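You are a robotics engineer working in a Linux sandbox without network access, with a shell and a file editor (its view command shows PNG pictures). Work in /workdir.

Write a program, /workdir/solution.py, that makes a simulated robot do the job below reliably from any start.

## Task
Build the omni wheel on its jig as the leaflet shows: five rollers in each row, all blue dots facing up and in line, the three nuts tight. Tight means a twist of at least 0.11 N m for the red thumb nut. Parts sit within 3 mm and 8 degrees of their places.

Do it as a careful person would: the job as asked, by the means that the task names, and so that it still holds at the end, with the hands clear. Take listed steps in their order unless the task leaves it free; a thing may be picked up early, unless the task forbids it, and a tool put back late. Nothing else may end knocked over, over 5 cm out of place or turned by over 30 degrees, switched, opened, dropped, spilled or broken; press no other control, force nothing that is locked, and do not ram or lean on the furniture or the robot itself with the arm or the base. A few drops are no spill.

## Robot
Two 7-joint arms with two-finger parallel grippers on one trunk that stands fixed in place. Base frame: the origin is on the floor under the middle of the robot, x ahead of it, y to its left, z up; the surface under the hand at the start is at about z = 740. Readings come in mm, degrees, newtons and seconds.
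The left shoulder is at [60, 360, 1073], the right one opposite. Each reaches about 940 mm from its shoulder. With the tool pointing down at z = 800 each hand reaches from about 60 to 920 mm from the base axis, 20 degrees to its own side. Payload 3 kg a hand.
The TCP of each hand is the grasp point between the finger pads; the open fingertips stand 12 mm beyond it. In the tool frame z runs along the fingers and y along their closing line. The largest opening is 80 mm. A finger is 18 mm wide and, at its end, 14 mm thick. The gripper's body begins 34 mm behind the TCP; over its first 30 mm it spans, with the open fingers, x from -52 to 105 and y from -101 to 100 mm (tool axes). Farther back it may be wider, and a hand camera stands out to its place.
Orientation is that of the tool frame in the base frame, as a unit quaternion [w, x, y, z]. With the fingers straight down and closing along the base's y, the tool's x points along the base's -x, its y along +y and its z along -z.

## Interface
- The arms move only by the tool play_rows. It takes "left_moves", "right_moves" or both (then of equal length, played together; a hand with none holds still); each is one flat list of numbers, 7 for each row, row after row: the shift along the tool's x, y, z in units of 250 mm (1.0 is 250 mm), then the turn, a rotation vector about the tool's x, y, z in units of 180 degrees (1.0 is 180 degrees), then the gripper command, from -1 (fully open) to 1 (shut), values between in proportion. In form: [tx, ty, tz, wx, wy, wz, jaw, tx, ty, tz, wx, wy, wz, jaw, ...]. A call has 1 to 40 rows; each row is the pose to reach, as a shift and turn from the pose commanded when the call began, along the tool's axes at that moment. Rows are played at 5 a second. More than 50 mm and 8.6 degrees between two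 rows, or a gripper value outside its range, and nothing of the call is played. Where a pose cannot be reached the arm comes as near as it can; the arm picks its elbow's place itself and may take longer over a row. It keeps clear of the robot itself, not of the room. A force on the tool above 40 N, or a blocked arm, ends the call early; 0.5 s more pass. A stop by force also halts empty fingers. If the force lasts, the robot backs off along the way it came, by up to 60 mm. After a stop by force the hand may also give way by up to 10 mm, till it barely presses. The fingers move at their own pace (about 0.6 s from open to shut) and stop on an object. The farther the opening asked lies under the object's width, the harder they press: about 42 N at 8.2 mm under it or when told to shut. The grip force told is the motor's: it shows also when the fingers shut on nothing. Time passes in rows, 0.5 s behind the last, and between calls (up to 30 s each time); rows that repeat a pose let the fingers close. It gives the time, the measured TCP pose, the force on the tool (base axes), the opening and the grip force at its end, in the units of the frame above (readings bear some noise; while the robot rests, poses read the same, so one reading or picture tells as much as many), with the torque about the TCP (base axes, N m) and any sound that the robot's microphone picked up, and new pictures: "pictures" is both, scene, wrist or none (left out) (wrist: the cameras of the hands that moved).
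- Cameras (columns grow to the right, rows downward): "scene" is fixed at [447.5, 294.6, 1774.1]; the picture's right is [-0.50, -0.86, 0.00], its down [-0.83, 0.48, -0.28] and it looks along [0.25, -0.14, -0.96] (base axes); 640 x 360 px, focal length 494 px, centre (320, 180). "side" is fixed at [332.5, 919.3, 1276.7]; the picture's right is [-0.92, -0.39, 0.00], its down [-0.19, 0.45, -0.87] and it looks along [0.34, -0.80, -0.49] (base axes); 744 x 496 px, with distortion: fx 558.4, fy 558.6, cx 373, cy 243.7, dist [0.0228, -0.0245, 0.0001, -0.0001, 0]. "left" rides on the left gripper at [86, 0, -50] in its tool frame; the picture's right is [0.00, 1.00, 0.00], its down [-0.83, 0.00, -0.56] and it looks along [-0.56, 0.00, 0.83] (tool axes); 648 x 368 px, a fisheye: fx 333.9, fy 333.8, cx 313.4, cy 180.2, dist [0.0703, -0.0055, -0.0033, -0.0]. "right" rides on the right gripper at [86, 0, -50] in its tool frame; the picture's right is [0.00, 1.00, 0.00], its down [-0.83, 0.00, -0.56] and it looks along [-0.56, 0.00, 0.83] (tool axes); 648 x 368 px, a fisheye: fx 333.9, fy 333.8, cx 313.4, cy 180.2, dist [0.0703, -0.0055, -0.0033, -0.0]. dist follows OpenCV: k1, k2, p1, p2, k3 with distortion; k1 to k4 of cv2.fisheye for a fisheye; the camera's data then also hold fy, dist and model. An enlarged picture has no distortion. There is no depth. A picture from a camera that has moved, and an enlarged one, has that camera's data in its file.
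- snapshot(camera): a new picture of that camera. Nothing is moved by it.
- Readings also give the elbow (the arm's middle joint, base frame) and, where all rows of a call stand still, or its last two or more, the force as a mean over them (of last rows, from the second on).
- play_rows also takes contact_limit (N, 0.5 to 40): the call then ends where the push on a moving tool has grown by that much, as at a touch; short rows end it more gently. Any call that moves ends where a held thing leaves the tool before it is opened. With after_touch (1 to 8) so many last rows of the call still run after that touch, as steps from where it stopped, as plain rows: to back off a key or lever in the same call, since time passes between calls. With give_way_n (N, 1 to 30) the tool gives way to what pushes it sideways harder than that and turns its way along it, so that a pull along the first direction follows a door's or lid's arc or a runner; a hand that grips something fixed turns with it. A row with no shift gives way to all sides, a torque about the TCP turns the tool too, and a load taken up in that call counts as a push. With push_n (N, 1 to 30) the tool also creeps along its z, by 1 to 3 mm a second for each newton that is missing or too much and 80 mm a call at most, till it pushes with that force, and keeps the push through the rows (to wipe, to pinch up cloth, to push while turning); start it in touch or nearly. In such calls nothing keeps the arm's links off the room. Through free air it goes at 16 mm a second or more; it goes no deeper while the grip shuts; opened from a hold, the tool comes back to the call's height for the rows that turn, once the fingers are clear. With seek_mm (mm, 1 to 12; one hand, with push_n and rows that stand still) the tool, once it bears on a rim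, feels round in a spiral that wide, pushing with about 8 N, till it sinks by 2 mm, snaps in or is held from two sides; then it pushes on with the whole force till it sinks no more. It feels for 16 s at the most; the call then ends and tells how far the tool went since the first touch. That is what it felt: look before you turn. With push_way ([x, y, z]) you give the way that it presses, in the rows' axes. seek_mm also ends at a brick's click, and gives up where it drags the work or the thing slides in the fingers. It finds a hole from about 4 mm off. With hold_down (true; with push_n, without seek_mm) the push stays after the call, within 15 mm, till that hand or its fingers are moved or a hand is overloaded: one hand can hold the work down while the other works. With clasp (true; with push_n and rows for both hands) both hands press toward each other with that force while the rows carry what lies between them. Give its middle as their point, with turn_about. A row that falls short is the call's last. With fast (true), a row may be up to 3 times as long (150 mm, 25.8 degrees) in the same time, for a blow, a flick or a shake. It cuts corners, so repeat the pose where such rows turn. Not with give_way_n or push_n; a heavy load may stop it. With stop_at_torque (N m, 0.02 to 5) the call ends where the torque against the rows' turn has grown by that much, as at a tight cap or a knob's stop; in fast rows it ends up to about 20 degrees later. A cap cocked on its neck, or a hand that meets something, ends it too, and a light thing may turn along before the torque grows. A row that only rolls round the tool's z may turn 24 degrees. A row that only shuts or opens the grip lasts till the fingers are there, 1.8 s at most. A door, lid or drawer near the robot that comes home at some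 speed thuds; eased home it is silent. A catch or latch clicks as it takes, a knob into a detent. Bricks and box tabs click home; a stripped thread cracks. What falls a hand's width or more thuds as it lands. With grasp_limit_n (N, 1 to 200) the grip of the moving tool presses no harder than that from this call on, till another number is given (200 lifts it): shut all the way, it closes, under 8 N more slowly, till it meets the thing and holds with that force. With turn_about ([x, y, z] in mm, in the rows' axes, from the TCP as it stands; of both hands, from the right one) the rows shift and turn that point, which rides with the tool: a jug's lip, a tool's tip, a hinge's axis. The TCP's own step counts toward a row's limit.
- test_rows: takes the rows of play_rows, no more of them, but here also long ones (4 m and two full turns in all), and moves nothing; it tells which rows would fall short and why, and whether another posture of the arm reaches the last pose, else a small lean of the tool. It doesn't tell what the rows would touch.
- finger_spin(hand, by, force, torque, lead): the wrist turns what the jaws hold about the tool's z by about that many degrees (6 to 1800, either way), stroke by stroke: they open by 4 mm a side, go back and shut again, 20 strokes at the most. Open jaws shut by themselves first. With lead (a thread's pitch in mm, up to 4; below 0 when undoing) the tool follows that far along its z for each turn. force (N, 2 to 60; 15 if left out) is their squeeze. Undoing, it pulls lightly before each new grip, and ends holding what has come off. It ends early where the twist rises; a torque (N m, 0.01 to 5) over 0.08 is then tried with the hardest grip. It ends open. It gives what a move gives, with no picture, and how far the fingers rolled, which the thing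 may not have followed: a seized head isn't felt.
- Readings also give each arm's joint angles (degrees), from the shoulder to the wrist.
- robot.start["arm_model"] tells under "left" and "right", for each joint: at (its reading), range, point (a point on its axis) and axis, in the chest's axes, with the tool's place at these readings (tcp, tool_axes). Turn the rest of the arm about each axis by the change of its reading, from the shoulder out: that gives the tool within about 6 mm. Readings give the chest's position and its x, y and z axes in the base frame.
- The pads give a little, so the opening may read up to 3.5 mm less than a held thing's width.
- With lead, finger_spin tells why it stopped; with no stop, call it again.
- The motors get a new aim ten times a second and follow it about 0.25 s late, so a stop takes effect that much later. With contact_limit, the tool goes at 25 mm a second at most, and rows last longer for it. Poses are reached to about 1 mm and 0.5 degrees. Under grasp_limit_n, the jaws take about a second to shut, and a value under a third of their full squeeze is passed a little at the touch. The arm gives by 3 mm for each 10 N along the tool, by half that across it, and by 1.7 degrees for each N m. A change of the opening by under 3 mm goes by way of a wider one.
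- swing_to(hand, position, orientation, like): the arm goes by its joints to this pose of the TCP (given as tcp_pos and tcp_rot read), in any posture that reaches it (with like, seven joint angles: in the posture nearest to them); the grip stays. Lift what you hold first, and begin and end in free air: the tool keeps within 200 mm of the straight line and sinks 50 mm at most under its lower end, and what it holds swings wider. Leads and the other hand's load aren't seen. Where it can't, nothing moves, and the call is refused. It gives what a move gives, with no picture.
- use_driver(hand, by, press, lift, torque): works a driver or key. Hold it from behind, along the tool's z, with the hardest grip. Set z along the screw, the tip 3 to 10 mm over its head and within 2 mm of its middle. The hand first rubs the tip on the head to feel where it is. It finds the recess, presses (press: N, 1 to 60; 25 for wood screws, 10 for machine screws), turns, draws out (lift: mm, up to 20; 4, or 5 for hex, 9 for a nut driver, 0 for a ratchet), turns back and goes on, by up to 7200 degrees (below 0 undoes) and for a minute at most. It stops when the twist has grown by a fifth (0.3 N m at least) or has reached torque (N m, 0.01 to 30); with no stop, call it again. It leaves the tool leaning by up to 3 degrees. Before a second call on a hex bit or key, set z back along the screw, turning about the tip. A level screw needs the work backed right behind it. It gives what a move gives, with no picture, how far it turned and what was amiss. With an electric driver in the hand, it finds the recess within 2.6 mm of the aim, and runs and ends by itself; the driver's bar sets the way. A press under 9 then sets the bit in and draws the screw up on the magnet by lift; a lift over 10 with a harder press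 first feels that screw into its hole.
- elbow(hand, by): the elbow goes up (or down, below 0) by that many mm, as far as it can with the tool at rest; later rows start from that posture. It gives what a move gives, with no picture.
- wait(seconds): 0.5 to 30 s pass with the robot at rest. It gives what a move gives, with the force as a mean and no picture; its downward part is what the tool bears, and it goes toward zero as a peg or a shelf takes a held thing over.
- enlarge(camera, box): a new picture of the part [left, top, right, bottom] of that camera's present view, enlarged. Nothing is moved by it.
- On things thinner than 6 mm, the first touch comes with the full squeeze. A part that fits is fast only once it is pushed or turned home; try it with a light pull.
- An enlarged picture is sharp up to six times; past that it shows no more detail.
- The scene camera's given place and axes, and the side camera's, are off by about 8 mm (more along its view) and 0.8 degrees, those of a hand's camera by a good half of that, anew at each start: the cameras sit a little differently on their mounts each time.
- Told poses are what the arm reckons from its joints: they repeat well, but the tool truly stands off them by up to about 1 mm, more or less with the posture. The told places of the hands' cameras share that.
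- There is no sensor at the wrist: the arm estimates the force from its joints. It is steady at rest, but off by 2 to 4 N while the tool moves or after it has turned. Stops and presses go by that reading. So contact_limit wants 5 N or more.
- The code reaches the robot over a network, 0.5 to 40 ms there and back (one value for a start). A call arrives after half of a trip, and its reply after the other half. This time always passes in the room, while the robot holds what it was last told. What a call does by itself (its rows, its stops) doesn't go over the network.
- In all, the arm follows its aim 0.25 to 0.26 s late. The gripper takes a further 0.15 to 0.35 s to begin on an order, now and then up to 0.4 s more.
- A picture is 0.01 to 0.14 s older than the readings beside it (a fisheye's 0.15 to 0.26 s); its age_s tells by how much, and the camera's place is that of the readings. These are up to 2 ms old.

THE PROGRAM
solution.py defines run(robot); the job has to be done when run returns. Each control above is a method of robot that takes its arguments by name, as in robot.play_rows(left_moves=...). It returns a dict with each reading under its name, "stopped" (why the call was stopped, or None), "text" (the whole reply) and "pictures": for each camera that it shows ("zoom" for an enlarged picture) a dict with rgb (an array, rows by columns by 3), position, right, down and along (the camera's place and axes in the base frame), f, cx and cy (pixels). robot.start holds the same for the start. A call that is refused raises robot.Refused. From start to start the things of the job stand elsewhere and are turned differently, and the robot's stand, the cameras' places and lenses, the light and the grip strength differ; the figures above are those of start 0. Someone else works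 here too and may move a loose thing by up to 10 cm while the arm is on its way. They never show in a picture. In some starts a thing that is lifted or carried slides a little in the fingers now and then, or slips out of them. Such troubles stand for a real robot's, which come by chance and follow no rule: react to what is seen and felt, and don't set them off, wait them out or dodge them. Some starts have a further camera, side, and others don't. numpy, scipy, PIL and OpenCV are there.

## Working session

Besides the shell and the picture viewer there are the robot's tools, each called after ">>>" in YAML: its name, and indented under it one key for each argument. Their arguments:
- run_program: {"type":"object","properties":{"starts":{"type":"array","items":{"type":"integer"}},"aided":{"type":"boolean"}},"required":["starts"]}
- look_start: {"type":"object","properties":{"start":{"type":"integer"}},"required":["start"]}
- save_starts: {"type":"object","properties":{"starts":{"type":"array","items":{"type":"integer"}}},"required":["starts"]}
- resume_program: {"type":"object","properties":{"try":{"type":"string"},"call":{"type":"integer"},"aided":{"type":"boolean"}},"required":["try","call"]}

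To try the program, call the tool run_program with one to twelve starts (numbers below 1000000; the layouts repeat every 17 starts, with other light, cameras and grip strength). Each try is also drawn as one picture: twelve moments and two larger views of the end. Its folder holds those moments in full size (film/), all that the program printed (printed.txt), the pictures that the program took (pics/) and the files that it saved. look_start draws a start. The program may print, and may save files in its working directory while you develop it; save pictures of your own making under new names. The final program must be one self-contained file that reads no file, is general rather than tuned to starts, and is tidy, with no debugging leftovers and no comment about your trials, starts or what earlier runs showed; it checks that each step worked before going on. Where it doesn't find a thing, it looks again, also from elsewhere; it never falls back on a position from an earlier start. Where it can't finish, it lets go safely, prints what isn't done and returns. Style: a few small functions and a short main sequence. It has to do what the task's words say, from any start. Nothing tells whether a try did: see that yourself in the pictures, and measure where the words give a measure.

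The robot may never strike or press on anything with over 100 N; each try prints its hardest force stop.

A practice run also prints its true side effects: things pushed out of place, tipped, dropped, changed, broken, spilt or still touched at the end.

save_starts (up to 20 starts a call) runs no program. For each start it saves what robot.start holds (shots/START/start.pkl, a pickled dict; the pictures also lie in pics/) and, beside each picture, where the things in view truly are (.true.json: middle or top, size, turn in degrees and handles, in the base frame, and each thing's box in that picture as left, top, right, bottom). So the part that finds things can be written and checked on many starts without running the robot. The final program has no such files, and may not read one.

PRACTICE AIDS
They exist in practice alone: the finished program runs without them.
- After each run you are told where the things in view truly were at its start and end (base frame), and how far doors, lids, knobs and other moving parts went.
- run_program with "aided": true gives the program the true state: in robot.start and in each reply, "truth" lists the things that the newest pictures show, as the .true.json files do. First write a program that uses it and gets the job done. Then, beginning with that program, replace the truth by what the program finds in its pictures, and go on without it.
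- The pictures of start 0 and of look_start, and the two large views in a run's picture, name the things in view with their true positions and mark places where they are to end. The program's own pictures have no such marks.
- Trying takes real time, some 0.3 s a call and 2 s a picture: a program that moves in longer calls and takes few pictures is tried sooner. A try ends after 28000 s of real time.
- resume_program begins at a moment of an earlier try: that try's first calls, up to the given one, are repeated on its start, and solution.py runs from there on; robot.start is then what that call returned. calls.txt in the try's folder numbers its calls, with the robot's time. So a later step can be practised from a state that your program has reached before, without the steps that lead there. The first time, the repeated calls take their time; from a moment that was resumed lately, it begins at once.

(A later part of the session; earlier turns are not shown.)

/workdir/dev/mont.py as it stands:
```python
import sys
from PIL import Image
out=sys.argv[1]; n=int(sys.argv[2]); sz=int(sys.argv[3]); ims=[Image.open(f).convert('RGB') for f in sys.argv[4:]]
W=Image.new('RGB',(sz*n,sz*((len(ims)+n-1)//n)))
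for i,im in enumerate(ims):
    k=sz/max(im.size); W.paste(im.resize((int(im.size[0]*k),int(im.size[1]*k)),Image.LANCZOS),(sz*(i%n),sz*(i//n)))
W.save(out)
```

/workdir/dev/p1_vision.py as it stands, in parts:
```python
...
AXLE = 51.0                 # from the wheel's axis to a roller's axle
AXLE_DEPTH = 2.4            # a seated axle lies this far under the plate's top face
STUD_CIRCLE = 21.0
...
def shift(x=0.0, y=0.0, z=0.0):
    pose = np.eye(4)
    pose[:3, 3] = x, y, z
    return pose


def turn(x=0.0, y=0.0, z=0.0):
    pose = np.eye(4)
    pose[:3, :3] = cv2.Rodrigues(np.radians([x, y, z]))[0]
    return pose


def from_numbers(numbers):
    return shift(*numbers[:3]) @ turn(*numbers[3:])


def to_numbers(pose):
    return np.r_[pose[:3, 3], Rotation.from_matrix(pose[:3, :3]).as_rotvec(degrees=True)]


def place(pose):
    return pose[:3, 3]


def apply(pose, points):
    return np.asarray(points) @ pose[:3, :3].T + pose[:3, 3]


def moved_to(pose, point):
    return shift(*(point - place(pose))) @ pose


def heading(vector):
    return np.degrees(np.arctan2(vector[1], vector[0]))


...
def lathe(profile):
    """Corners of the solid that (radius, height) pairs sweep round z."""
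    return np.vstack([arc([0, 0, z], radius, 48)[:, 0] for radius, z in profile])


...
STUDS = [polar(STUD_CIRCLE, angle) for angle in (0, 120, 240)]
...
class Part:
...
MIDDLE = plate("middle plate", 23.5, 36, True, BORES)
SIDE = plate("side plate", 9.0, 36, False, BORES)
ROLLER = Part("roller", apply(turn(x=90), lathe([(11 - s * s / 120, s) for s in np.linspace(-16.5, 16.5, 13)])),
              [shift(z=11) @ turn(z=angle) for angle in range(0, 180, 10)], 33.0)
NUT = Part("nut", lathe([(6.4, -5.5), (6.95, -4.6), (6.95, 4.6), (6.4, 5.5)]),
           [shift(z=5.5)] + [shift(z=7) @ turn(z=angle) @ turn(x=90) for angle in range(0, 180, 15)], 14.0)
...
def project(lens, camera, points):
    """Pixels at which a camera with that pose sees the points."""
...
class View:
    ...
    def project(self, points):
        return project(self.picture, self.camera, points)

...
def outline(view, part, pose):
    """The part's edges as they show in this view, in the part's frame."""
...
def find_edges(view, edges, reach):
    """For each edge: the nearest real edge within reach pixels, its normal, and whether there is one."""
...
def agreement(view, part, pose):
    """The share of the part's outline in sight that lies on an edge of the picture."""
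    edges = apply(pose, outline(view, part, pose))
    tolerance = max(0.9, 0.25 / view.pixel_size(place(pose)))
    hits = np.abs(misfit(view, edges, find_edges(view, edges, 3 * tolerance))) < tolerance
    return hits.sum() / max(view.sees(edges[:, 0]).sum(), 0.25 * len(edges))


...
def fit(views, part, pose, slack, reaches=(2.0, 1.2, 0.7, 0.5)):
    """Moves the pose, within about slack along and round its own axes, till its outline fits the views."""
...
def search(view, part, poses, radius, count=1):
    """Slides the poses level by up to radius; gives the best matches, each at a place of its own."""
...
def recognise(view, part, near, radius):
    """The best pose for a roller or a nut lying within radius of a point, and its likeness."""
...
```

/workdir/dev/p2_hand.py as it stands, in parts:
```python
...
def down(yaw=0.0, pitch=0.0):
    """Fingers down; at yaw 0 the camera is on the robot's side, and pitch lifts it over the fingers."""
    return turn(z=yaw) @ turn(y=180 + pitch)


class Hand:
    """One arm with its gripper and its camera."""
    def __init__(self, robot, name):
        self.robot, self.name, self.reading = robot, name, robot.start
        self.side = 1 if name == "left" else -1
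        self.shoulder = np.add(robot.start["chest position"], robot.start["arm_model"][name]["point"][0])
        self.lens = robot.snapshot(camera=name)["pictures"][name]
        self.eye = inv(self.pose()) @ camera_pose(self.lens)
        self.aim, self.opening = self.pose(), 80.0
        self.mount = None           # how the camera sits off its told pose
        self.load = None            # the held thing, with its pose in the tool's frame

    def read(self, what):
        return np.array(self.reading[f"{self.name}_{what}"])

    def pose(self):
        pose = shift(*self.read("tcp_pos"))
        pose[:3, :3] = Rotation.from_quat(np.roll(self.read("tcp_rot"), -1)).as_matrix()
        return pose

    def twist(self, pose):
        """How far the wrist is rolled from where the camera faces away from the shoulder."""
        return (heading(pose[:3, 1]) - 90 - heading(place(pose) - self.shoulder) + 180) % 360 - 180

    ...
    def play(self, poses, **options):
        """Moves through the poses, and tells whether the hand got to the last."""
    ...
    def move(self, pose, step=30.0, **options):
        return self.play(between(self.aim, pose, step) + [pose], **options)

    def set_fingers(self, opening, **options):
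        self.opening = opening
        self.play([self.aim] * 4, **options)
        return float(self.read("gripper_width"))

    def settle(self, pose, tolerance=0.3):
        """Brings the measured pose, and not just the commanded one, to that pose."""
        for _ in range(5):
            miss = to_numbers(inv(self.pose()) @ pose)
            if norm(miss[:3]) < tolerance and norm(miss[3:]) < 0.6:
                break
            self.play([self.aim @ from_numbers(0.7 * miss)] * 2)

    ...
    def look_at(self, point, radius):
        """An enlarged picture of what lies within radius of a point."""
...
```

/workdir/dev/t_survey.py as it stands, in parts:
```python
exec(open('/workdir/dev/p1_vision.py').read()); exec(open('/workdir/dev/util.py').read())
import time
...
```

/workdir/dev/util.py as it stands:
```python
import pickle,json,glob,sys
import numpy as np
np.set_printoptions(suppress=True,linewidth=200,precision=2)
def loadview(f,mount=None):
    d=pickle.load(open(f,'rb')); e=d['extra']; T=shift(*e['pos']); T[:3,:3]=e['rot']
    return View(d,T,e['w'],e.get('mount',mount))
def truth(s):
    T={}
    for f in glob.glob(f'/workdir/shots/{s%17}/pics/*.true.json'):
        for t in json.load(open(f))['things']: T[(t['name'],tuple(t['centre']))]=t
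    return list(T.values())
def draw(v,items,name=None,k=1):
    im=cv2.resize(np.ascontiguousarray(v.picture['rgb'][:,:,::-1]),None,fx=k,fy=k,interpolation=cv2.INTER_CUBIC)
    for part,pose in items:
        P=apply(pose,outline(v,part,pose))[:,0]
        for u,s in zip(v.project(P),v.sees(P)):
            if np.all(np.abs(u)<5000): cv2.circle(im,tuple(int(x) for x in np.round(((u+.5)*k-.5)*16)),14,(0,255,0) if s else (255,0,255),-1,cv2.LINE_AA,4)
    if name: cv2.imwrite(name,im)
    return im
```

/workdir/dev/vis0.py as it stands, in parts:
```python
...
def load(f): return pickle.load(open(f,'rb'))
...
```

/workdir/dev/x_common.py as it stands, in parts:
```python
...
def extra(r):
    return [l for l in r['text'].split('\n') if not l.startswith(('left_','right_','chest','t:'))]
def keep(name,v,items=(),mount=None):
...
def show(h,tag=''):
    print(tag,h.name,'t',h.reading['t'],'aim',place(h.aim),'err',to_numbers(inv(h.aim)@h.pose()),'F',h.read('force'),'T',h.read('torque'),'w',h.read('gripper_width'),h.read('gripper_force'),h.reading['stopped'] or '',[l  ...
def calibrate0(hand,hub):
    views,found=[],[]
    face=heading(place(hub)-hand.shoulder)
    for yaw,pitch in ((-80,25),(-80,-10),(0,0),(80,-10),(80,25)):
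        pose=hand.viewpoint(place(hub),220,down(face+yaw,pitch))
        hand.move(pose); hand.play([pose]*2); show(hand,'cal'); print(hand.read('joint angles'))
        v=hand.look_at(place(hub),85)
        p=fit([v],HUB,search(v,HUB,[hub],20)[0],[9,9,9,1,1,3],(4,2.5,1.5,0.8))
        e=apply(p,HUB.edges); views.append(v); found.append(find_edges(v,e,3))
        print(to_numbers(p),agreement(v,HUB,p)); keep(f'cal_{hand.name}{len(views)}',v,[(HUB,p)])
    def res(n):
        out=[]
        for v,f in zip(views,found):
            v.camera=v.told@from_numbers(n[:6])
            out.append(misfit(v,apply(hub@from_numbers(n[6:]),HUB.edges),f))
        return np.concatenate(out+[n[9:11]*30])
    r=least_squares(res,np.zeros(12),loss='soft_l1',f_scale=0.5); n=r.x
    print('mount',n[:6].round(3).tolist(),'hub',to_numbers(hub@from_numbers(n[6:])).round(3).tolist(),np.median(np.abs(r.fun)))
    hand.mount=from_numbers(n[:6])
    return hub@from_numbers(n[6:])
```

View /workdir/runs/007_start0/m.png

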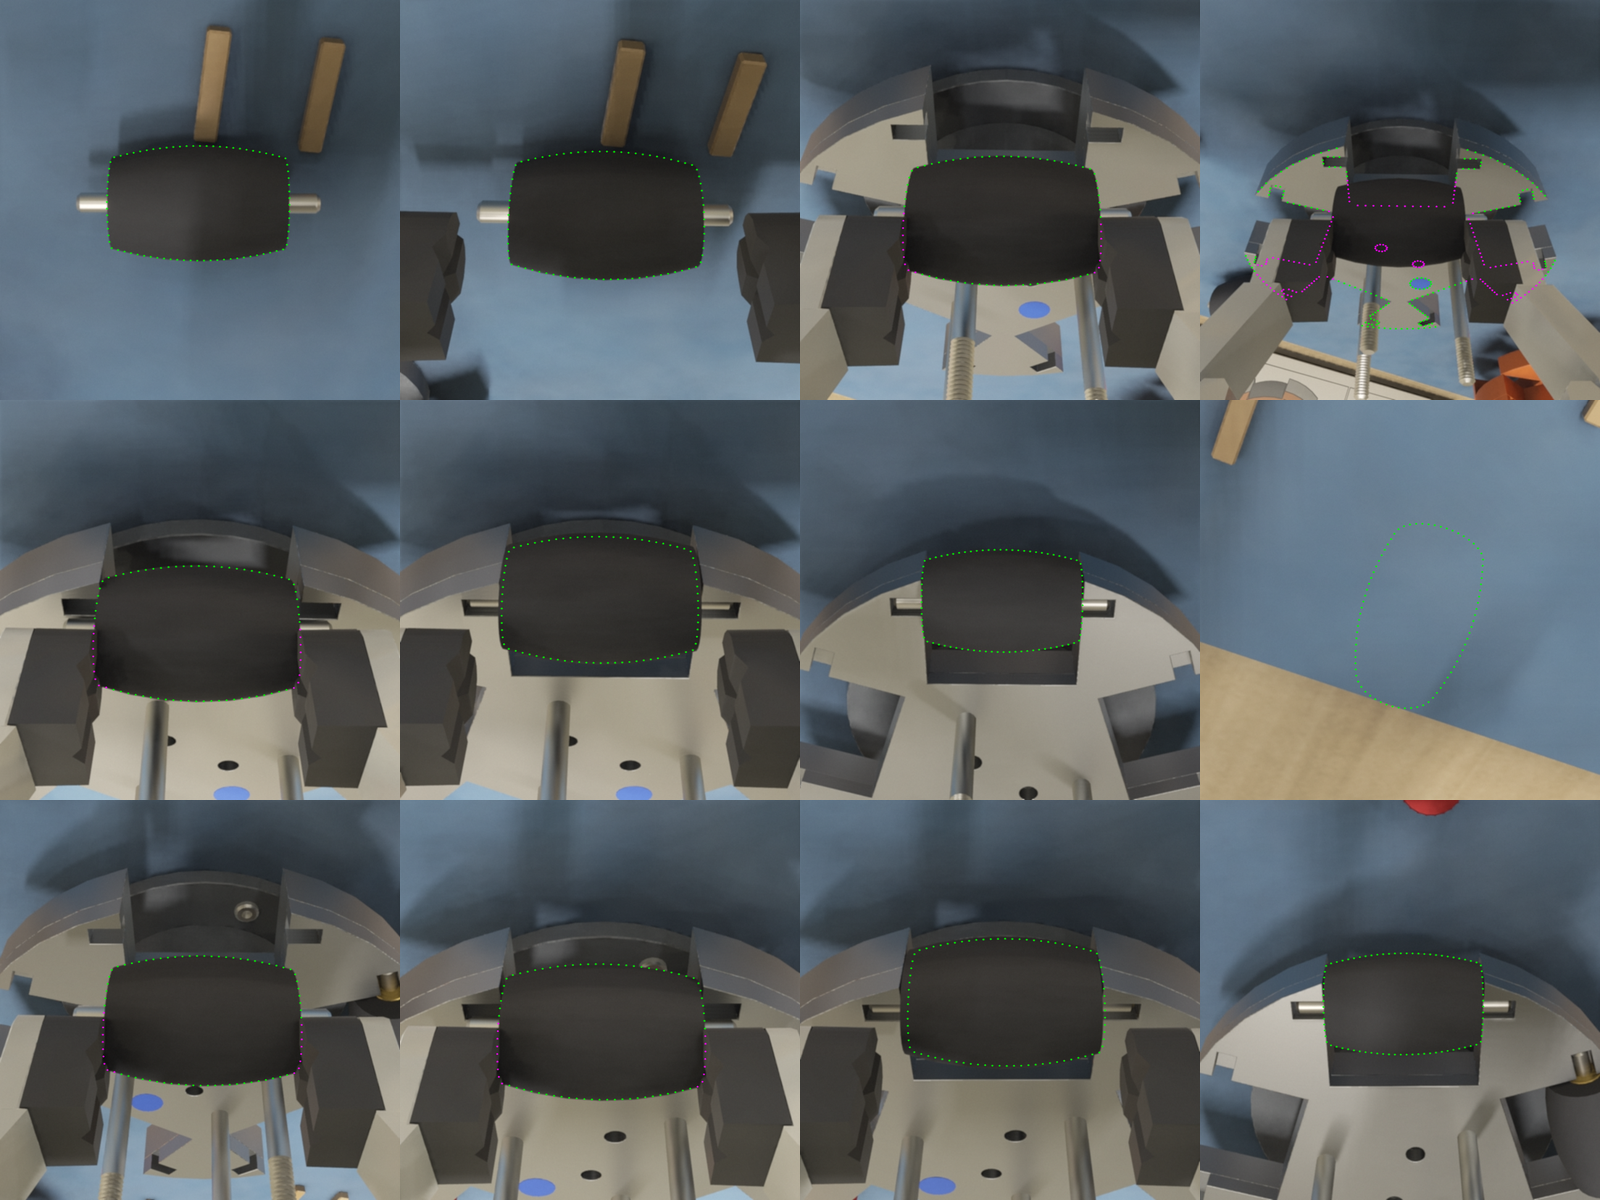

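```bash
cd /workdir && cat > dev/g5.py <<'E'
exec(open('/workdir/dev/p1_vision.py').read()); exec(open('/workdir/dev/util.py').read())
D='runs/007_start0/'
def item(n): return pickle.load(open(D+n+'.pkl','rb'))['extra']['items'][0][1]
groups=[['r0_pre','r0_at'],['r2_pre','r2_at'],['r0_open','r0_after'],['r2_open','r2_after']]
def mk(g):
    R,k,L,c=g
    ss=np.linspace(-L+c,L-c,13)
    prof=[(R-s*s/k,s) for s in ss]+[(R-L*L/k-c,-L),(R-L*L/k-c,L)]
    return Part('r',apply(turn(x=90),lathe(prof)),[],33)
data=[]
for gr in groups:
    for n in gr:
        v=loadview(D+n+'.pkl'); p=fit([v],ROLLER,item(n),[6,6,6,3,.01,5],(3,2,1,.5)); e=apply(p,outline(v,ROLLER,p)); px,nn,ok=find_edges(v,e,4)
        data.append((groups.index(gr),v,px[ok],p)); print(n,to_numbers(p),ok.sum())
def dist(v,part,pose,px):
    h=cv2.convexHull(v.project(apply(pose,part.hull)).astype(np.float32),returnPoints=False)[:,0]; P=v.project(apply(pose,part.hull))[h]; Q=np.roll(P,-1,0); t=Q-P; k=norm(t,axis=1)>1e-3; t=t[k]/norm(t[k],axis=1)[:,None]; P=P[k]
    d=((px[:,None]-P)*(t[:,::-1]*[1,-1])).sum(2)
    return d.max(1)
base=[[d[3] for d in data if d[0]==i][0] for i in range(4)]
hub=item('r0_hub')
for fixR in (None,11.0):
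  def f(x):
    g=x[:4].copy()
    part=mk(g); out=[]
    for i,v,px,_ in data:
        out.append(dist(v,part,base[i]@from_numbers(x[4+6*i:10+6*i]),px))
    return np.concatenate(out+[x[8::6],[0 if fixR is None else 1000*(g[0]-fixR)]])
  r=least_squares(f,np.r_[11,120,16.5,.3,np.zeros(24)],loss='soft_l1',f_scale=.5,diff_step=None,x_scale=np.r_[1,30,1,1,np.ones(24)],max_nfev=60)
  print(r.x[:4],np.median(np.abs(r.fun)))
  for i in range(4):
    p=base[i]@from_numbers(r.x[4+6*i:10+6*i]); print(to_numbers(p))
    if i>1: print('  in hub',place(inv(hub@turn(z=72*(i+1)))@p))
E
python3 dev/g5.py; python3 -c "
import pickle
print([sorted(pickle.load(open(f'shots/{s}/start.pkl','rb'))['pictures']) for s in range(17)])
p=pickle.load(open('runs/007_start0/r0_pre.pkl','rb')); print({k:v for k,v in p.items() if k not in ('rgb','extra')})"
```

```text
r0_pre [592.48  19.07 762.07   0.18   0.22  97.  ] 76
r0_at [592.54  18.78 760.07  -0.16  -0.16  96.47] 78
r2_pre [462.58 -36.99 753.82   0.04   0.03  83.19] 80
r2_at [463.   -37.09 752.16  -0.14  -0.12  82.93] 79
r0_open [ 632.42   98.33  777.07    0.15   -0.11 -143.51] 80
r0_after [ 632.28   98.35  780.16    0.13   -0.04 -143.37] 75
r2_open [693.74  79.71 777.32   0.21  -0.13 -70.58] 80
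r2_after [693.68  79.9  779.75  -0.41   0.32 -70.03] 74
[ 11.45 121.43  17.03  -0.03] 0.5100179595819517
[592.07  22.16 757.6   -0.36   0.6   96.97]
[463.16 -34.33 750.07   1.47  -2.02  83.08]
[ 634.89  100.22  774.59    0.35    0.05 -143.38]
  in hub [50.93 -0.04 -2.83]
[692.73  82.61 774.87   0.28   0.38 -70.32]
  in hub [50.75  0.82 -2.6 ]
[ 11.33 130.9   17.03   0.03] 0.5821877736155802
[592.08  22.06 757.74  -0.69   0.93  96.99]
[463.13 -34.5  750.26   0.07  -0.42  83.03]
[ 634.8   100.14  774.68   -0.62   -0.32 -143.42]
  in hub [51.05 -0.03 -2.74]
[692.77  82.53 774.95  -0.04  -0.19 -70.39]
  in hub [50.84  0.82 -2.52]
[['left', 'right', 'scene', 'side'], ['left', 'right', 'scene', 'side'], ['left', 'right', 'scene', 'side'], ['left', 'right', 'scene', 'side'], ['left', 'right', 'scene', 'side'], ['left', 'right', 'scene', 'side'], ['left', 'right', 'scene', 'side'], ['left', 'right', 'scene', 'side'], ['left', 'right', 'scene', 'side'], ['left', 'right', 'scene', 'side'], ['left', 'right', 'scene', 'side'], ['left', 'right', 'scene', 'side'], ['left', 'right', 'scene', 'side'], ['left', 'right', 'scene', 'side'], ['left', 'right', 'scene', 'side'], ['left', 'right', 'scene', 'side'], ['left', 'right', 'scene', 'side']]
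{'position': array([600.5, -64.4, 885.2]), 'right': array([-0.9943, -0.1072, -0.0012]), 'down': array([-0.0896,  0.8243,  0.5589]), 'along': array([-0.0589,  0.5558, -0.8292]), 'f': 1240.7, 'cx': 321.3, 'cy': 290.8, 'age_s': 0.222}
```

```bash
cd /workdir && cat > dev/g6.py <<'E'
exec(open('/workdir/dev/g5.py').read().split('def dist')[0])
base=[[d[3] for d in data if d[0]==i][0] for i in range(4)]
hub=item('r0_hub')
def rays(v,px):
    p=v.picture; d=np.c_[(px[:,0]-p['cx']+.5)/p['f'],(px[:,1]-p['cy']+.5)/p['f'],np.ones(len(px))]@v.camera[:3,:3].T
    return d/norm(d,axis=1)[:,None]
def sd(g,v,pose,px,full=False):
    R,k,L,c=g; o=place(v.camera); d=rays(v,px); t0=norm(place(pose)-o)
    P=apply(inv(pose),o+d[:,None]*(t0+np.arange(-22,22,.02))[:,None])
    a=np.hypot(P[...,0],P[...,2])-(R-P[...,1]**2/k); b=np.abs(P[...,1])-L
    m=np.logaddexp(a*30,b*30)/30; i=m.argmin(1)
    if full: return m.min(1),P[np.arange(len(i)),i]
    return m.min(1)
def f(x):
    return np.concatenate([sd(x[:4],v,base[i]@from_numbers(x[4+6*i:10+6*i]),px) for i,v,px,_ in data]+[x[8::6],x[3:4]])
r=least_squares(f,np.r_[11.3,120,17,.3,np.zeros(24)],loss='soft_l1',f_scale=.05,x_scale=np.r_[1,30,1,1,np.ones(24)],max_nfev=25)
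x=r.x; print(x[:4],np.median(np.abs(r.fun)))
for i in range(4):
    p=base[i]@from_numbers(r.x[4+6*i:10+6*i]); print(to_numbers(p))
    if i>1: print('  in hub',place(inv(hub@turn(z=72*(i+1)))@p))
E=[];S=[]
for i,v,px,_ in data:
    e,P=sd(x[:4],v,base[i]@from_numbers(x[4+6*i:10+6*i]),px,True); E+=list(e); S+=list(np.abs(P[:,1]))
E=np.array(E);S=np.array(S)
print([ (a,round(float(np.median(E[(S>=a)&(S<a+1)])),3)) for a in range(17)])
E
python3 dev/g6.py | tail -9
```

```text
r2_after [693.68  79.9  779.75  -0.41   0.32 -70.03] 74
[ 11.42 123.06  17.07  -0.  ] 0.057700689123885596
[592.07  22.18 757.59   0.17   0.2   97.01]
[463.14 -34.34 750.08  -0.16  -0.15  83.15]
[ 634.88  100.22  774.61    0.12   -0.01 -143.38]
  in hub [50.94 -0.05 -2.81]
[692.74  82.58 774.9   -0.02   0.03 -70.3 ]
  in hub [50.78  0.82 -2.57]
[(0, 0.023), (1, 0.006), (2, -0.011), (3, -0.033), (4, -0.005), (5, 0.014), (6, 0.015), (7, -0.018), (8, -0.009), (9, -0.029), (10, 0.02), (11, 0.037), (12, -0.003), (13, -0.024), (14, -0.024), (15, 0.002), (16, -0.105)]
```

```bash
cd /workdir && python3 - <<'E'
s=open('dev/p1_vision.py').read()
s=s.replace("lathe([(11 - s * s / 120, s) for s in np.linspace(-16.5, 16.5, 13)])","lathe([(11.4 - s * s / 123, s) for s in np.linspace(-17.05, 17.05, 13)])").replace("range(0, 180, 10)], 33.0)","range(0, 180, 10)], 34.0)").replace("AXLE_DEPTH = 2.4 ","AXLE_DEPTH = 2.7 ")
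open('dev/p1_vision.py','w').write(s)
s=open('dev/p2_hand.py').read()
s=s.replace('robot.snapshot(camera=name)["pictures"][name]\n        self.eye','robot.start["pictures"][name]\n        self.eye')
open('dev/p2_hand.py','w').write(s)
s=open('dev/x_common.py').read()
s=s.replace("'chest','t:'))]","'chest','t:','left joints','right joints','stopped in'))]").replace("((-80,25),(-80,-10),(0,0),(80,-10),(80,25))","((-95,25),(-80,-10),(0,0),(80,-10),(95,25))")
open('dev/x_common.py','w').write(s)
E
cat > dev/x2.py <<'E'
def plate_job(H,part,pl,seat,drop):
    n=part.name[:3]
    G=[turn(z=part.first_pocket+72*i)@shift(8.75,0,3)@down(f) for i in range(5) for f in (0,180)]
    G=min(G,key=lambda g:max(abs(H.twist(pl@g)),abs(H.twist(seat@g))))
    H.opening=72; g=pl@G
    H.move(moved_to(g,np.r_[g[:2,3],920])); H.play([H.aim]*2)
    v=H.look_at(place(pl),80); pl=fit([v],part,search(v,part,[pl],15)[0],[5,5,5,.2,.2,3],(3,2,1,.6)); keep(n+'_pre',v,[(part,pl)]); print(n,to_numbers(pl),agreement(v,part,pl),v.rgb.shape)
    g=pl@G; H.move(shift(z=15)@g); H.settle(shift(z=15)@g); H.move(shift(z=-15)@H.aim,5,contact_limit=8); show(H,'down')
    v=H.look_at(place(pl),70); keep(n+'_at',v,[(part,pl)])
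    H.set_fingers(0,grasp_limit_n=200); show(H,'shut')
    H.move(shift(z=20)@H.aim,5); H.play([H.aim]*2); show(H,'lift')
    held=inv(G)
    def inhand(tag):
        v=H.look_at(apply(H.pose(),[25,0,5]),65); p=fit([v],part,v.tool@held,[3,3,3,3,3,3],(3,2,1,.6,.4)); keep(n+tag,v,[(part,p)]); print(tag,to_numbers(G@inv(v.tool)@p),agreement(v,part,p),v.rgb.shape)
        return inv(v.tool)@p
    held=inhand('_held')
    H.move(moved_to(H.aim,np.r_[H.aim[:2,3],870]),15)
    top=818-778.6+part.thickness-(23.5 if part is MIDDLE else 32.5)+4
    g=seat@inv(held); H.move(moved_to(g,np.r_[g[:2,3],870]),20); H.move(shift(z=top)@g,10); H.play([H.aim]*2)
    held=inhand('_held2'); g=seat@inv(held)
    H.settle(shift(z=top)@g); show(H,'above'); print(to_numbers(inv(g)@H.pose()))
    ok=H.move(shift(z=-9)@H.aim,1.5,contact_limit=7); show(H,'in1'); print(to_numbers(inv(g)@H.pose())); inhand('_in1')
    if ok:
        H.move(shift(z=9-top+drop)@H.aim,3,contact_limit=10); show(H,'in2'); print(to_numbers(inv(g)@H.pose())); inhand('_in2')
    H.set_fingers(70); show(H,'open'); H.move(shift(z=100)@H.aim,15); H.play([H.aim]*2)
    v=H.look_at(place(seat),80); p=fit([v],part,seat,[3,3,3,1,1,3],(3,2,1,.6)); keep(n+'_after',v,[(part,p)]); print('after',to_numbers(inv(seat)@p),agreement(v,part,p))
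    return p
def nut_job(H,nut,yaw,top,k,torque):
    n=f'nut{k}'; g=shift(*place(nut))@down(yaw)@shift(z=-8.5); H.opening=30
    H.move(moved_to(g,np.r_[g[:2,3],900])); H.move(shift(z=70)@g); H.play([H.aim]*2)
    v=H.look_at(place(nut),25); m,nut=recognise(v,NUT,place(nut),8); keep(n+'_pre',v,[(NUT,nut)]); print(n,m,to_numbers(nut))
    g=shift(*nut[:2,3],top[2,3]-811.1+753.5)@down(yaw)@shift(z=-8.5)
    H.move(shift(z=15)@g,15,contact_limit=10); H.settle(shift(z=15)@g); H.move(shift(z=-15)@H.aim,5,contact_limit=8); show(H,'down')
    v=H.look_at(place(nut),20); p=fit([v],NUT,nut,[4,4,4,.1,.1,.01]); keep(n+'_at',v,[(NUT,p)]); print('at',to_numbers(p),place(inv(v.tool)@p))
    H.set_fingers(0,grasp_limit_n=20); show(H,'shut')
    H.move(shift(z=100)@H.aim,15)
    seat=top@shift(*STUDS[k])@shift(z=5.5); g=shift(*place(seat))@down(heading(place(seat)-H.shoulder))@shift(z=-8.5)
    H.move(shift(z=40)@g); H.move(shift(z=12)@g,10); H.play([H.aim]*2)
    v=H.look_at(apply(H.pose(),[0,0,10]),20); p=fit([v],NUT,v.tool@shift(z=8.5),[3,3,3,3,3,.01]); keep(n+'_held',v,[(NUT,p)]); held=inv(v.tool)@p; print('held',to_numbers(held),agreement(v,NUT,p))
    g=shift(*(place(seat)-place(g@held)))@g
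    H.settle(shift(z=12)@g); show(H,'above'); print(to_numbers(inv(g)@H.pose()))
    H.move(shift(z=-10)@H.aim,1,contact_limit=5); show(H,'on'); print(to_numbers(inv(g)@H.pose()))
    v=H.look_at(apply(H.pose(),[0,0,10]),20); keep(n+'_on',v,[(NUT,v.tool@held)])
    H.play([H.aim],grasp_limit_n=200)
    for i in range(4):
        H.reading=H.robot.finger_spin(hand=H.name,by=1800,lead=0.8,torque=torque); H.aim=H.pose(); show(H,'spin'); print(to_numbers(inv(g)@H.pose()),H.read('joint angles'),[k for k in H.reading if not k.startswith(('left','right'))])
        H.opening=float(H.read('gripper_width'))
        v=H.look_at(apply(H.pose(),[0,0,10]),20); p=fit([v],NUT,v.tool@held,[3,3,3,3,3,.01]); keep(n+f'_spin{i}',v,[(NUT,p)]); print('nut',place(inv(seat)@p))
        if 'twist' in H.reading['text']: break
    H.move(shift(z=80)@H.aim,15)
def run(robot):
    R=Hand(robot,'right'); L=Hand(robot,'left')
    print(R.eye[:3,3],L.eye[:3,3])
    park=lambda H:H.move(shift(330,420*H.side,1020)@down(),45)
    park(L)
    hubR=calibrate0(R,shift(675,130,778.6)); park(R)
    hubL=calibrate0(L,shift(675,130,778.6))
    plate_job(L,MIDDLE,shift(747,320,785.5),hubL@shift(z=23.5),1); park(L)
    top=plate_job(R,SIDE,shift(747,-60,771),hubR@shift(z=32.5),5.5); park(R)
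    nut_job(L,shift(703,230,753.5),-106,hubL@shift(z=32.5),1,0.18)
E
cat dev/p1_vision.py dev/p2_hand.py dev/x_common.py dev/x2.py > solution.py
```

```text
(no output)
```

>>> run_program:
  starts: [0]
  aided: true

```text
start 0: the program ran to its end; ended at 363 s after 123 calls; force stops 4, the hardest at 46 N; side effects: none; picture: runs/008_start0/film.png
truly, at the start (base frame, mm): orange middle plate middle [747.0, 320.0, 774.0], turned -90.0 degrees; silver side plate middle [748.0, -60.0, 767.0], turned -90.0 degrees; black roller middle [462.0, -35.0, 751.0], turned 173.0 degrees; black roller middle [699.0, 462.0, 759.0], turned 32.0 degrees; black roller middle [628.0, 529.0, 751.0], turned -22.0 degrees; black roller middle [559.0, 150.0, 759.0], turned -120.0 degrees; black roller middle [613.0, 458.0, 759.0], turned -23.0 degrees; black roller middle [471.0, -138.0, 751.0], turned -138.0 degrees; black roller middle [460.0, 66.0, 751.0], turned 129.0 degrees; black roller middle [633.0, -172.0, 759.0], turned -156.0 degrees; black roller middle [785.0, 110.0, 759.0], turned 143.0 degrees; black roller middle [591.0, 21.0, 759.0], turned 6.0 degrees; red thumb nut middle [493.0, 344.0, 747.0], turned -92.0 degrees; red thumb nut middle [700.0, 38.0, 753.0], turned 10.0 degrees; red thumb nut middle [703.0, 230.0, 753.0], turned 94.0 degrees; silver wheel hub middle [674.0, 130.0, 791.0], turned -90.0 degrees
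truly, at the end (base frame, mm): orange middle plate middle [694.0, 130.0, 790.0], turned -108.0 degrees; silver side plate middle [817.0, 146.0, 763.0], turned -70.0 degrees; black roller middle [462.0, -35.0, 751.0], turned 173.0 degrees; black roller middle [697.0, 464.0, 759.0], turned 32.0 degrees; black roller middle [628.0, 529.0, 751.0], turned -22.0 degrees; black roller middle [556.0, 151.0, 759.0], turned -120.0 degrees; black roller middle [614.0, 461.0, 759.0], turned -23.0 degrees; black roller middle [471.0, -138.0, 751.0], turned -138.0 degrees; black roller middle [460.0, 66.0, 751.0], turned 129.0 degrees; black roller middle [632.0, -169.0, 759.0], turned -156.0 degrees; black roller middle [788.0, 111.0, 760.0], turned 132.0 degrees; black roller middle [591.0, 24.0, 759.0], turned 6.0 degrees; red thumb nut middle [493.0, 344.0, 747.0], turned -92.0 degrees; red thumb nut middle [700.0, 38.0, 753.0], turned 10.0 degrees; red thumb nut middle [699.0, 172.0, 793.0], turned 37.0 degrees; silver wheel hub middle [673.0, 130.0, 791.0], turned -90.0 degrees
6 N']
held [ 0.13 -0.38  8.68 -1.55  1.63  0.  ] 0.4878048780487805
above left t 139.0 aim [670.5 150.5 842.8] err [ 0. -0.  0. -0. -0.  0.] F [ 2.6  8.7 20.4] T [-0.36 -0.7   0.13] w 13.2 21.6  ['stops so far: 4, the hardest at 46 N']
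[ -2.71   3.31 -18.35  -0.19  -0.43   0.09]
on left t 140.4 aim [671.6 150.6 844.1] err [-0.  0.  0.  0. -0.  0.] F [1.2 0.8 4.3] T [-0.06  0.04 -0.12] w 13.2 21.8 stopped in row 4 (left hand): the force on the tool changed by as much as was asked; the commanded pose now lies on the row's line, as far along as the tool got ['stops so far: 4, the hardest at 46 N']
[ -3.71   3.77 -19.65  -0.42  -0.39  -0.03]
spin left t 163.6 aim [665.  153.2 827.8] err [ 0.  0.  0.  0. -0. -0.] F [ 0.9 -1.2 -1.4] T [ 0.22  0.44 -0.11] w 4.3 17.3 the grip shut on nothing ['stops so far: 4, the hardest at 46 N', 'fingers rolled: 220.0', 'strokes: 2', 'stopped: the grip shut on nothing']
[ 3.37  4.04 -3.35  0.25  0.08 40.49] [ 23.6  35.1  -5.  106.6   4.7  38.6 -44. ] ['stopped', 'text', 't', 'chest position', 'chest axes', 'stops so far', 'fingers rolled', 'strokes', 'truth', 'pictures']
nut [-0.13  6.73  4.44]
spin left t 223.5 aim [662.8 147.4 828.6] err [-0.  0.  0.  0. -0. -0.] F [ 2.4 -1.9 -1.3] T [ 0.38  0.5  -0.23] w 31.3 0.1  ['stops so far: 4, the hardest at 46 N', 'fingers rolled: 900.0', 'strokes: 6']
[   3.54   -2.16   -4.15   -0.64   -0.19 -139.09] [ -17.4   44.3   40.5  104.3  -39.    46.7 -197. ] ['stopped', 'text', 't', 'chest position', 'chest axes', 'stops so far', 'fingers rolled', 'strokes', 'truth', 'pictures']
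nut [-1.74  2.22  1.02]
spin left t 290.4 aim [665.1 148.6 828.3] err [ 0. -0. -0.  0. -0. -0.] F [ 3.2 -1.6 -1.8] T [ 0.39  0.53 -0.21] w 12.4 0.1  ['stops so far: 4, the hardest at 46 N', 'fingers rolled: 721.0', 'strokes: 7']
[   1.76   -0.27   -3.85   -0.4     0.07 -116.22] [ -34.2   62.8   64.2  101.4  -65.    62.2 -208.5] ['stopped', 'text', 't', 'chest position', 'chest axes', 'stops so far', 'fingers rolled', 'strokes', 'truth', 'pictures']
nut [ 2.88 -7.23  8.87]
spin left t 361.0 aim [663.6 148.  828.2] err [ 0.  0.  0. -0. -0. -0.] F [ 4.1 -1.2 -2. ] T [ 0.46  0.76 -0.15] w 31.3 0.1  ['stops so far: 4, the hardest at 46 N', 'fingers rolled: 880.0', 'strokes: 6']
[   2.98   -1.33   -3.75   -0.31   -0.1  -135.75] [ -22.7   48.    46.9  103.8  -45.8   49.4 -196.9] ['stopped', 'text', 't', 'chest position', 'chest axes', 'stops so far', 'fingers rolled', 'strokes', 'truth', 'pictures']
nut [-3.82  4.75 -1.04]
```

```bash
cd /workdir && grep -v '^cal\|^\[' runs/008_start0/printed.txt | cut -c1-260 | head -40; cd runs/008_start0; python3 ../../dev/mont.py m.png 4 400 mid_pre.png mid_at.png mid_held.png mid_held2.png mid_in1.png mid_after.png sid_at.png sid_held.png sid_held2.png nut1_pre.png nut1_at.png nut1_held.png
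```

```text
mount [-0.911, -2.806, 1.342, 0.284, 0.037, -0.575] hub [675.751, 130.617, 777.925, 0.003, -0.12, 0.371] 0.32423240927147057
mount [-1.138, -2.109, 7.954, 0.579, -0.153, 0.262] hub [676.974, 129.704, 777.759, 0.056, -0.075, -0.549] 0.342775261632734
mid [749.18 320.22 784.61   0.05   0.05  -0.56] 0.9813829787234043 (648, 648, 3)
down left t 47.6 aim [741.3 322.3 793.9] err [-0.  0.  0.  0.  0.  0.] F [0.9 0.6 0.6] T [-0.04  0.08  0.12] w 72.1 0.1 stopped in row 5 (left hand): the force on the tool changed by as much as was asked; the commanded pose now lies on the row's line, as far a
shut left t 49.4 aim [741.3 322.3 793.9] err [ 0.9  -0.11  0.9  -0.11  0.12  0.  ] F [ 0.1  0.4 -0.7] T [-0.04  0.   -0.03] w 55.9 42.1  []
lift left t 51.8 aim [741.3 322.3 813.9] err [ 0.2  -0.31  0.7  -0.11  0.12  0.  ] F [ 0.   1.1 -2.3] T [-0.2  -0.08  0.15] w 55.9 41.1  []
_held [ 5.59  0.31 -3.12 -0.45  0.68 -1.3 ] 0.3345724907063197 (648, 648, 3)
_held2 [ 5.72  0.21 -3.11 -0.2   0.65 -1.23] 0.3582089552238806 (648, 648, 3)
above left t 63.0 aim [662.88 128.88 851.1 ] err [ 0.28  0.42  0.5   0.17 -0.07 -0.03] F [-1.   0.6 -2.4] T [-0.09 -0.12  0.12] w 55.9 41.8  []
in1 left t 64.7 aim [663.1 129.3 848.7] err [ 0.  0.  0. -0.  0.  0.] F [0.7 0.1 0.4] T [ 0.   -0.1   0.06] w 55.9 40.8 stopped in row 6 (left hand): the force on the tool changed by as much as was asked; the commanded pose now lies on the row's line, as far a
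_in1 [ 5.85  0.12 -3.1  -0.19  0.18 -1.32] 0.37777777777777777 (648, 648, 3)
open left t 66.3 aim [663.1 129.3 848.7] err [ 0.61 -0.89  0.08 -0.    0.    0.  ] F [1.  0.3 0.1] T [ 0.   -0.06  0.06] w 69.9 0.2  []
after [ 0.99  0.24 -1.16  2.08 -1.29  0.96] 0.14361702127659576
sid [748.22 -59.75 770.28   0.1   -0.06   0.39] 1.0 (648, 648, 3)
down right t 82.6 aim [754.7  -54.09 772.1 ] err [-0.08 -1.06 -1.6   0.1  -0.33  0.04] F [ 2.4 -0.2  0. ] T [0.01 0.38 0.03] w 72.1 0.0  []
shut right t 84.4 aim [754.7  -54.09 772.1 ] err [ 0.02 -0.86 -0.9   0.06 -0.22  0.04] F [ 1.3  0.9 -1. ] T [-0.06  0.3  -0.07] w 55.9 41.4  []
lift right t 86.8 aim [754.7  -54.09 792.1 ] err [ 0.18 -0.74 -1.2  -0.01 -0.36  0.04] F [ 0.  -1.6 -2.4] T [ 0.28  0.03 -0.08] w 55.9 42.0  []
_held [-1.7  -1.12  1.28 -0.58 -0.14  0.36] 0.1411764705882353 (648, 648, 3)
_held2 [-2.9  -1.35  1.82 -3.41  1.49 -0.12] 0.17131474103585656 (648, 648, 3)
above right t 98.7 aim [689.7 137.6 854.3] err [-0.  0. -0. -0. -0. -0.] F [ 0.  -0.8  3.5] T [0.03 0.49 0.  ] w 55.9 42.0 stopped in row 2 (right hand): the force on the tool passed its limit at 45 N (the readings are from after the stop); the commanded pose 
in1 right t 100.1 aim [689.7 137.8 854.2] err [-0.  0.  0. -0. -0.  0.] F [-0.3  0.3  5.5] T [-0.01 -0.12 -0.03] w 55.9 41.9 stopped in row 5 (right hand): the force on the tool changed by as much as was asked; the commanded pose now lies on the row's line, as
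_in1 [-1.86 -0.49  0.84 -5.35  0.32  0.06] 0.176 (648, 648, 3)
open right t 102.4 aim [689.7 137.8 854.2] err [ 0.27 -0.19  0.18 -0.07  0.22  0.01] F [0.4 0.4 4.1] T [-0.03 -0.08 -0.02] w 69.9 0.1  ['stops so far: 3, the hardest at 46 N']
after [-0.93 -1.19  4.2  -0.44 -0.29  0.69] 0.125
nut1 1.0 [706.56 233.66 758.4   -0.05  -0.33  -0.  ]
down left t 124.3 aim [706.7  235.14 760.89] err [-1.02  0.92 -2.62 -0.17 -0.86  0.1 ] F [-0.1  2.   5.6] T [-0.49 -0.05 -0.03] w 29.7 0.1  ['stops so far: 3, the hardest at 46 N']
at [707.22 236.4  758.09  -0.06  -0.31   0.  ] [-0.1  -2.02  5.2 ]
shut left t 127.1 aim [706.7  235.14 760.89] err [-1.33  0.91 -2.52  0.06 -0.97  0.1 ] F [-0.9  1.3  3.9] T [-0.22 -0.03 -0.13] w 13.0 21.0  ['stops so far: 3, the hardest at 46 N']
held [ 0.13 -0.38  8.68 -1.55  1.63  0.  ] 0.4878048780487805
above left t 139.0 aim [670.5 150.5 842.8] err [ 0. -0.  0. -0. -0.  0.] F [ 2.6  8.7 20.4] T [-0.36 -0.7   0.13] w 13.2 21.6  ['stops so far: 4, the hardest at 46 N']
on left t 140.4 aim [671.6 150.6 844.1] err [-0.  0.  0.  0. -0.  0.] F [1.2 0.8 4.3] T [-0.06  0.04 -0.12] w 13.2 21.8 stopped in row 4 (left hand): the force on the tool changed by as much as was asked; the commanded pose now lies on the row's line, as far a
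spin left t 163.6 aim [665.  153.2 827.8] err [ 0.  0.  0.  0. -0. -0.] F [ 0.9 -1.2 -1.4] T [ 0.22  0.44 -0.11] w 4.3 17.3 the grip shut on nothing ['stops so far: 4, the hardest at 46 N', 'fingers rolled: 220.0', 'strokes: 2', 'stopped: the grip shut on noth
nut [-0.13  6.73  4.44]
spin left t 223.5 aim [662.8 147.4 828.6] err [-0.  0.  0.  0. -0. -0.] F [ 2.4 -1.9 -1.3] T [ 0.38  0.5  -0.23] w 31.3 0.1  ['stops so far: 4, the hardest at 46 N', 'fingers rolled: 900.0', 'strokes: 6']
nut [-1.74  2.22  1.02]
spin left t 290.4 aim [665.1 148.6 828.3] err [ 0. -0. -0.  0. -0. -0.] F [ 3.2 -1.6 -1.8] T [ 0.39  0.53 -0.21] w 12.4 0.1  ['stops so far: 4, the hardest at 46 N', 'fingers rolled: 721.0', 'strokes: 7']
nut [ 2.88 -7.23  8.87]
spin left t 361.0 aim [663.6 148.  828.2] err [ 0.  0.  0. -0. -0. -0.] F [ 4.1 -1.2 -2. ] T [ 0.46  0.76 -0.15] w 31.3 0.1  ['stops so far: 4, the hardest at 46 N', 'fingers rolled: 880.0', 'strokes: 6']
nut [-3.82  4.75 -1.04]
```

View /workdir/runs/008_start0/m.png

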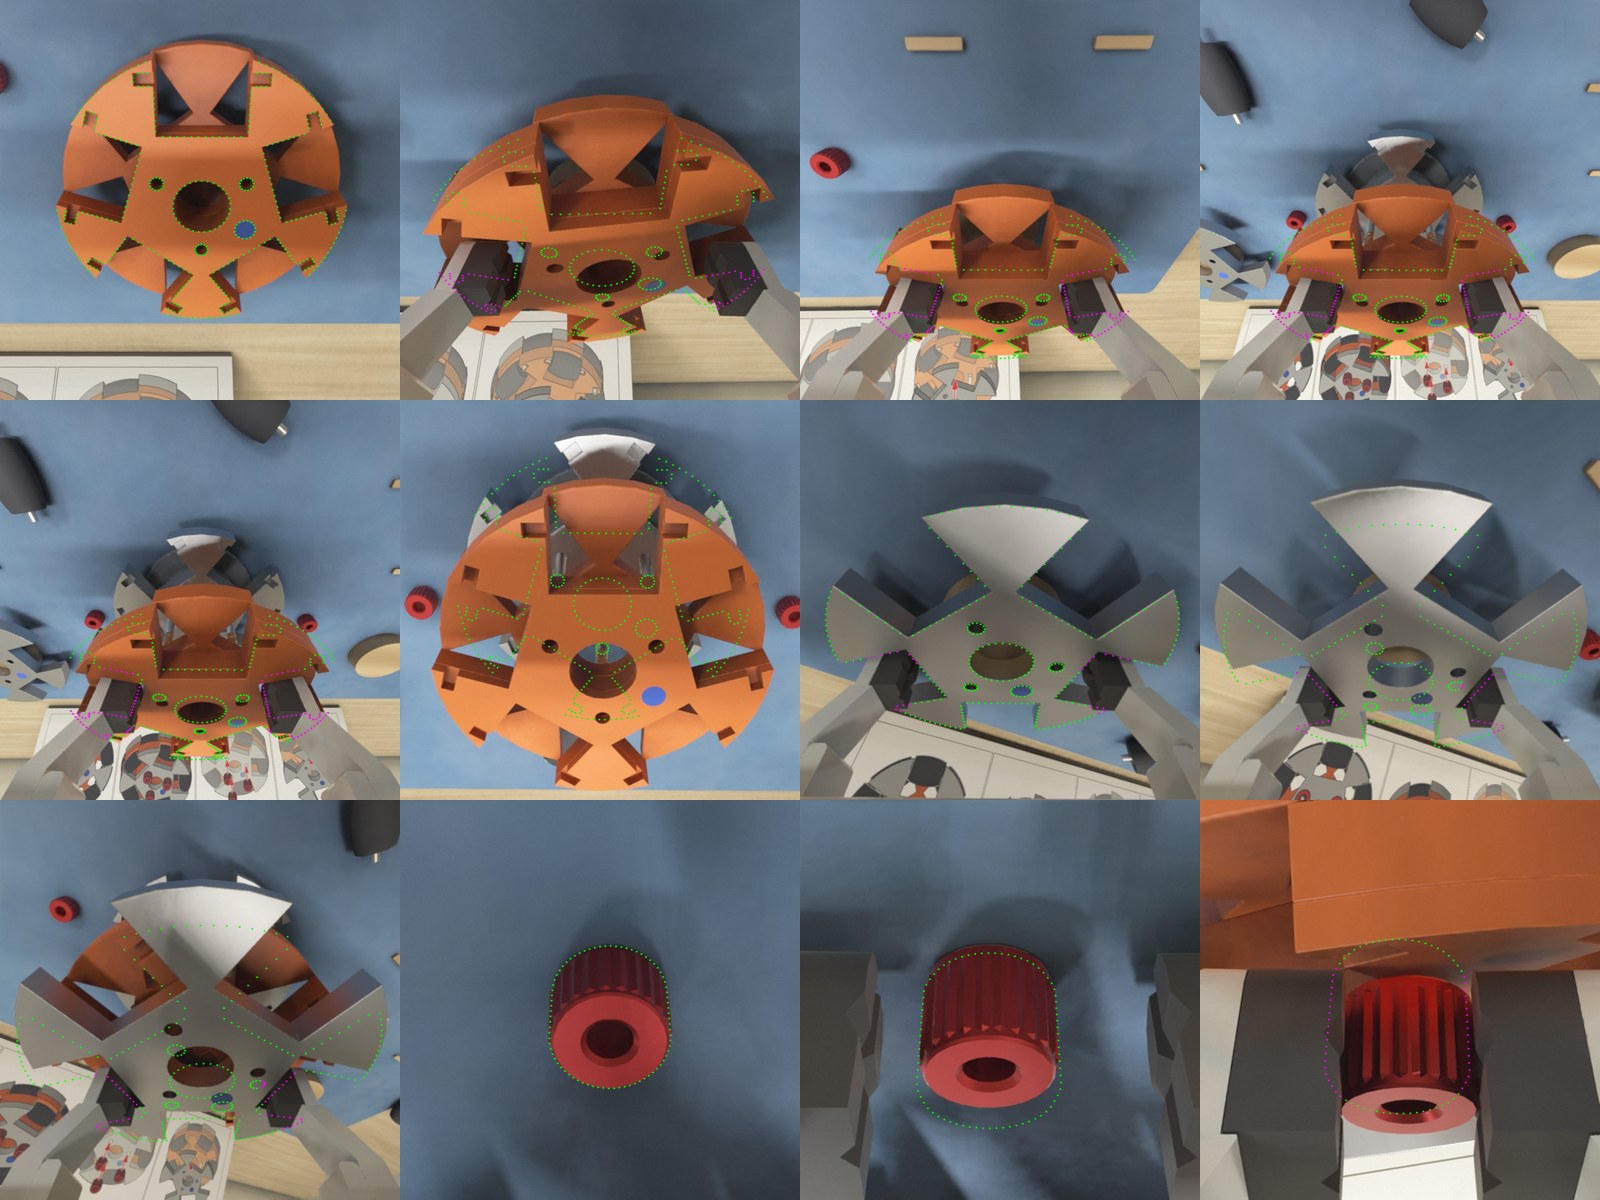

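```bash
cd /workdir && cat > dev/g7.py <<'E'
exec(open('/workdir/dev/p1_vision.py').read()); exec(open('/workdir/dev/util.py').read())
D='runs/008_start0/'
def item(n): return pickle.load(open(D+n+'.pkl','rb'))['extra']['items'][0][1]
ims=[]
for n,part in (('mid_at',MIDDLE),('mid_held',MIDDLE),('mid_held2',MIDDLE),('sid_held',SIDE),('sid_held2',SIDE)):
    v=loadview(D+n+'.pkl'); p0=item(n); p0=shift(*place(p0))@turn(z=heading(p0[:3,0])); best=None
    for dz in (-6,-3,0,3):
        p=search(v,part,[p0@shift(z=dz)@turn(z=a) for a in (-3,0,3)],15)[0]; p=fit([v],part,p,[5,5,5,5,5,5],(4,3,2,1,.6,.4)); a=agreement(v,part,p)
        if best is None or a>best[0]: best=a,p
    a,p=best; print(n,a,to_numbers(turn(y=180)@inv(v.tool)@p),(inv(v.tool)@p)[:3,2]*57.3); ims.append(draw(v,[(part,p)]))
cv2.imwrite('/tmp/a.png',np.hstack([ims[0],ims[1],ims[3]]))
# nut
vs=[loadview(D+n+'.pkl') for n in ('nut1_pre','nut1_at')]
data=[]
for v,n in zip(vs,('nut1_pre','nut1_at')):
    m,p=recognise(v,NUT,place(item(n)),6); print(m,to_numbers(p)); e=apply(p,outline(v,NUT,p)); px,nn,ok=find_edges(v,e,5); data.append((v,px[ok]))
def rays(v,px):
    p=v.picture; d=np.c_[(px[:,0]-p['cx']+.5)/p['f'],(px[:,1]-p['cy']+.5)/p['f'],np.ones(len(px))]@v.camera[:3,:3].T
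    return d/norm(d,axis=1)[:,None]
def sd(g,v,c,px):
    R,H,ch=g; o=place(v.camera); d=rays(v,px); t0=norm(c-o)
    P=o+d[:,None]*(t0+np.arange(-12,12,.005))[:,None]-c
    a=np.hypot(P[...,0],P[...,1])-R; b=np.abs(P[...,2])-H
    return np.maximum(np.maximum(a,b),(a+b+ch)/2**.5).min(1)
r=least_squares(lambda x:np.concatenate([sd(x[:3],v,x[3:],px) for v,px in data]),[7.2,5.6,.6,706,230,753],loss='soft_l1',f_scale=.05); print(r.x,np.median(np.abs(r.fun)))
E
python3 dev/g7.py
```

```text
mid_at 0.964968152866242 [ 8.48  0.83 -6.33 -7.21  1.78 -0.33] [ -1.8    7.19 -56.82]
mid_held 0.9081272084805654 [20.87  0.6  -7.67 -0.51  2.64 -0.7 ] [ -2.64   0.49 -57.24]
mid_held2 0.8971631205673759 [20.98  0.6  -7.71 -0.37  2.54 -0.57] [ -2.54   0.36 -57.24]
sid_held 0.9598393574297188 [-18.32  -0.1   -2.54  -0.04   0.07 -35.72] [ -0.07   0.02 -57.3 ]
sid_held2 0.9317269076305221 [-18.32  -0.1   -2.54  -0.08   0.05 -35.73] [ -0.07   0.06 -57.3 ]
1.0 [706.55 233.66 758.39  -0.06  -0.3   -0.  ]
0.85 [706.13 232.9  754.39   0.3   -1.78  -0.  ]
[  7.33   5.63   0.77 705.38 229.8  752.54] 0.066307754740486
```

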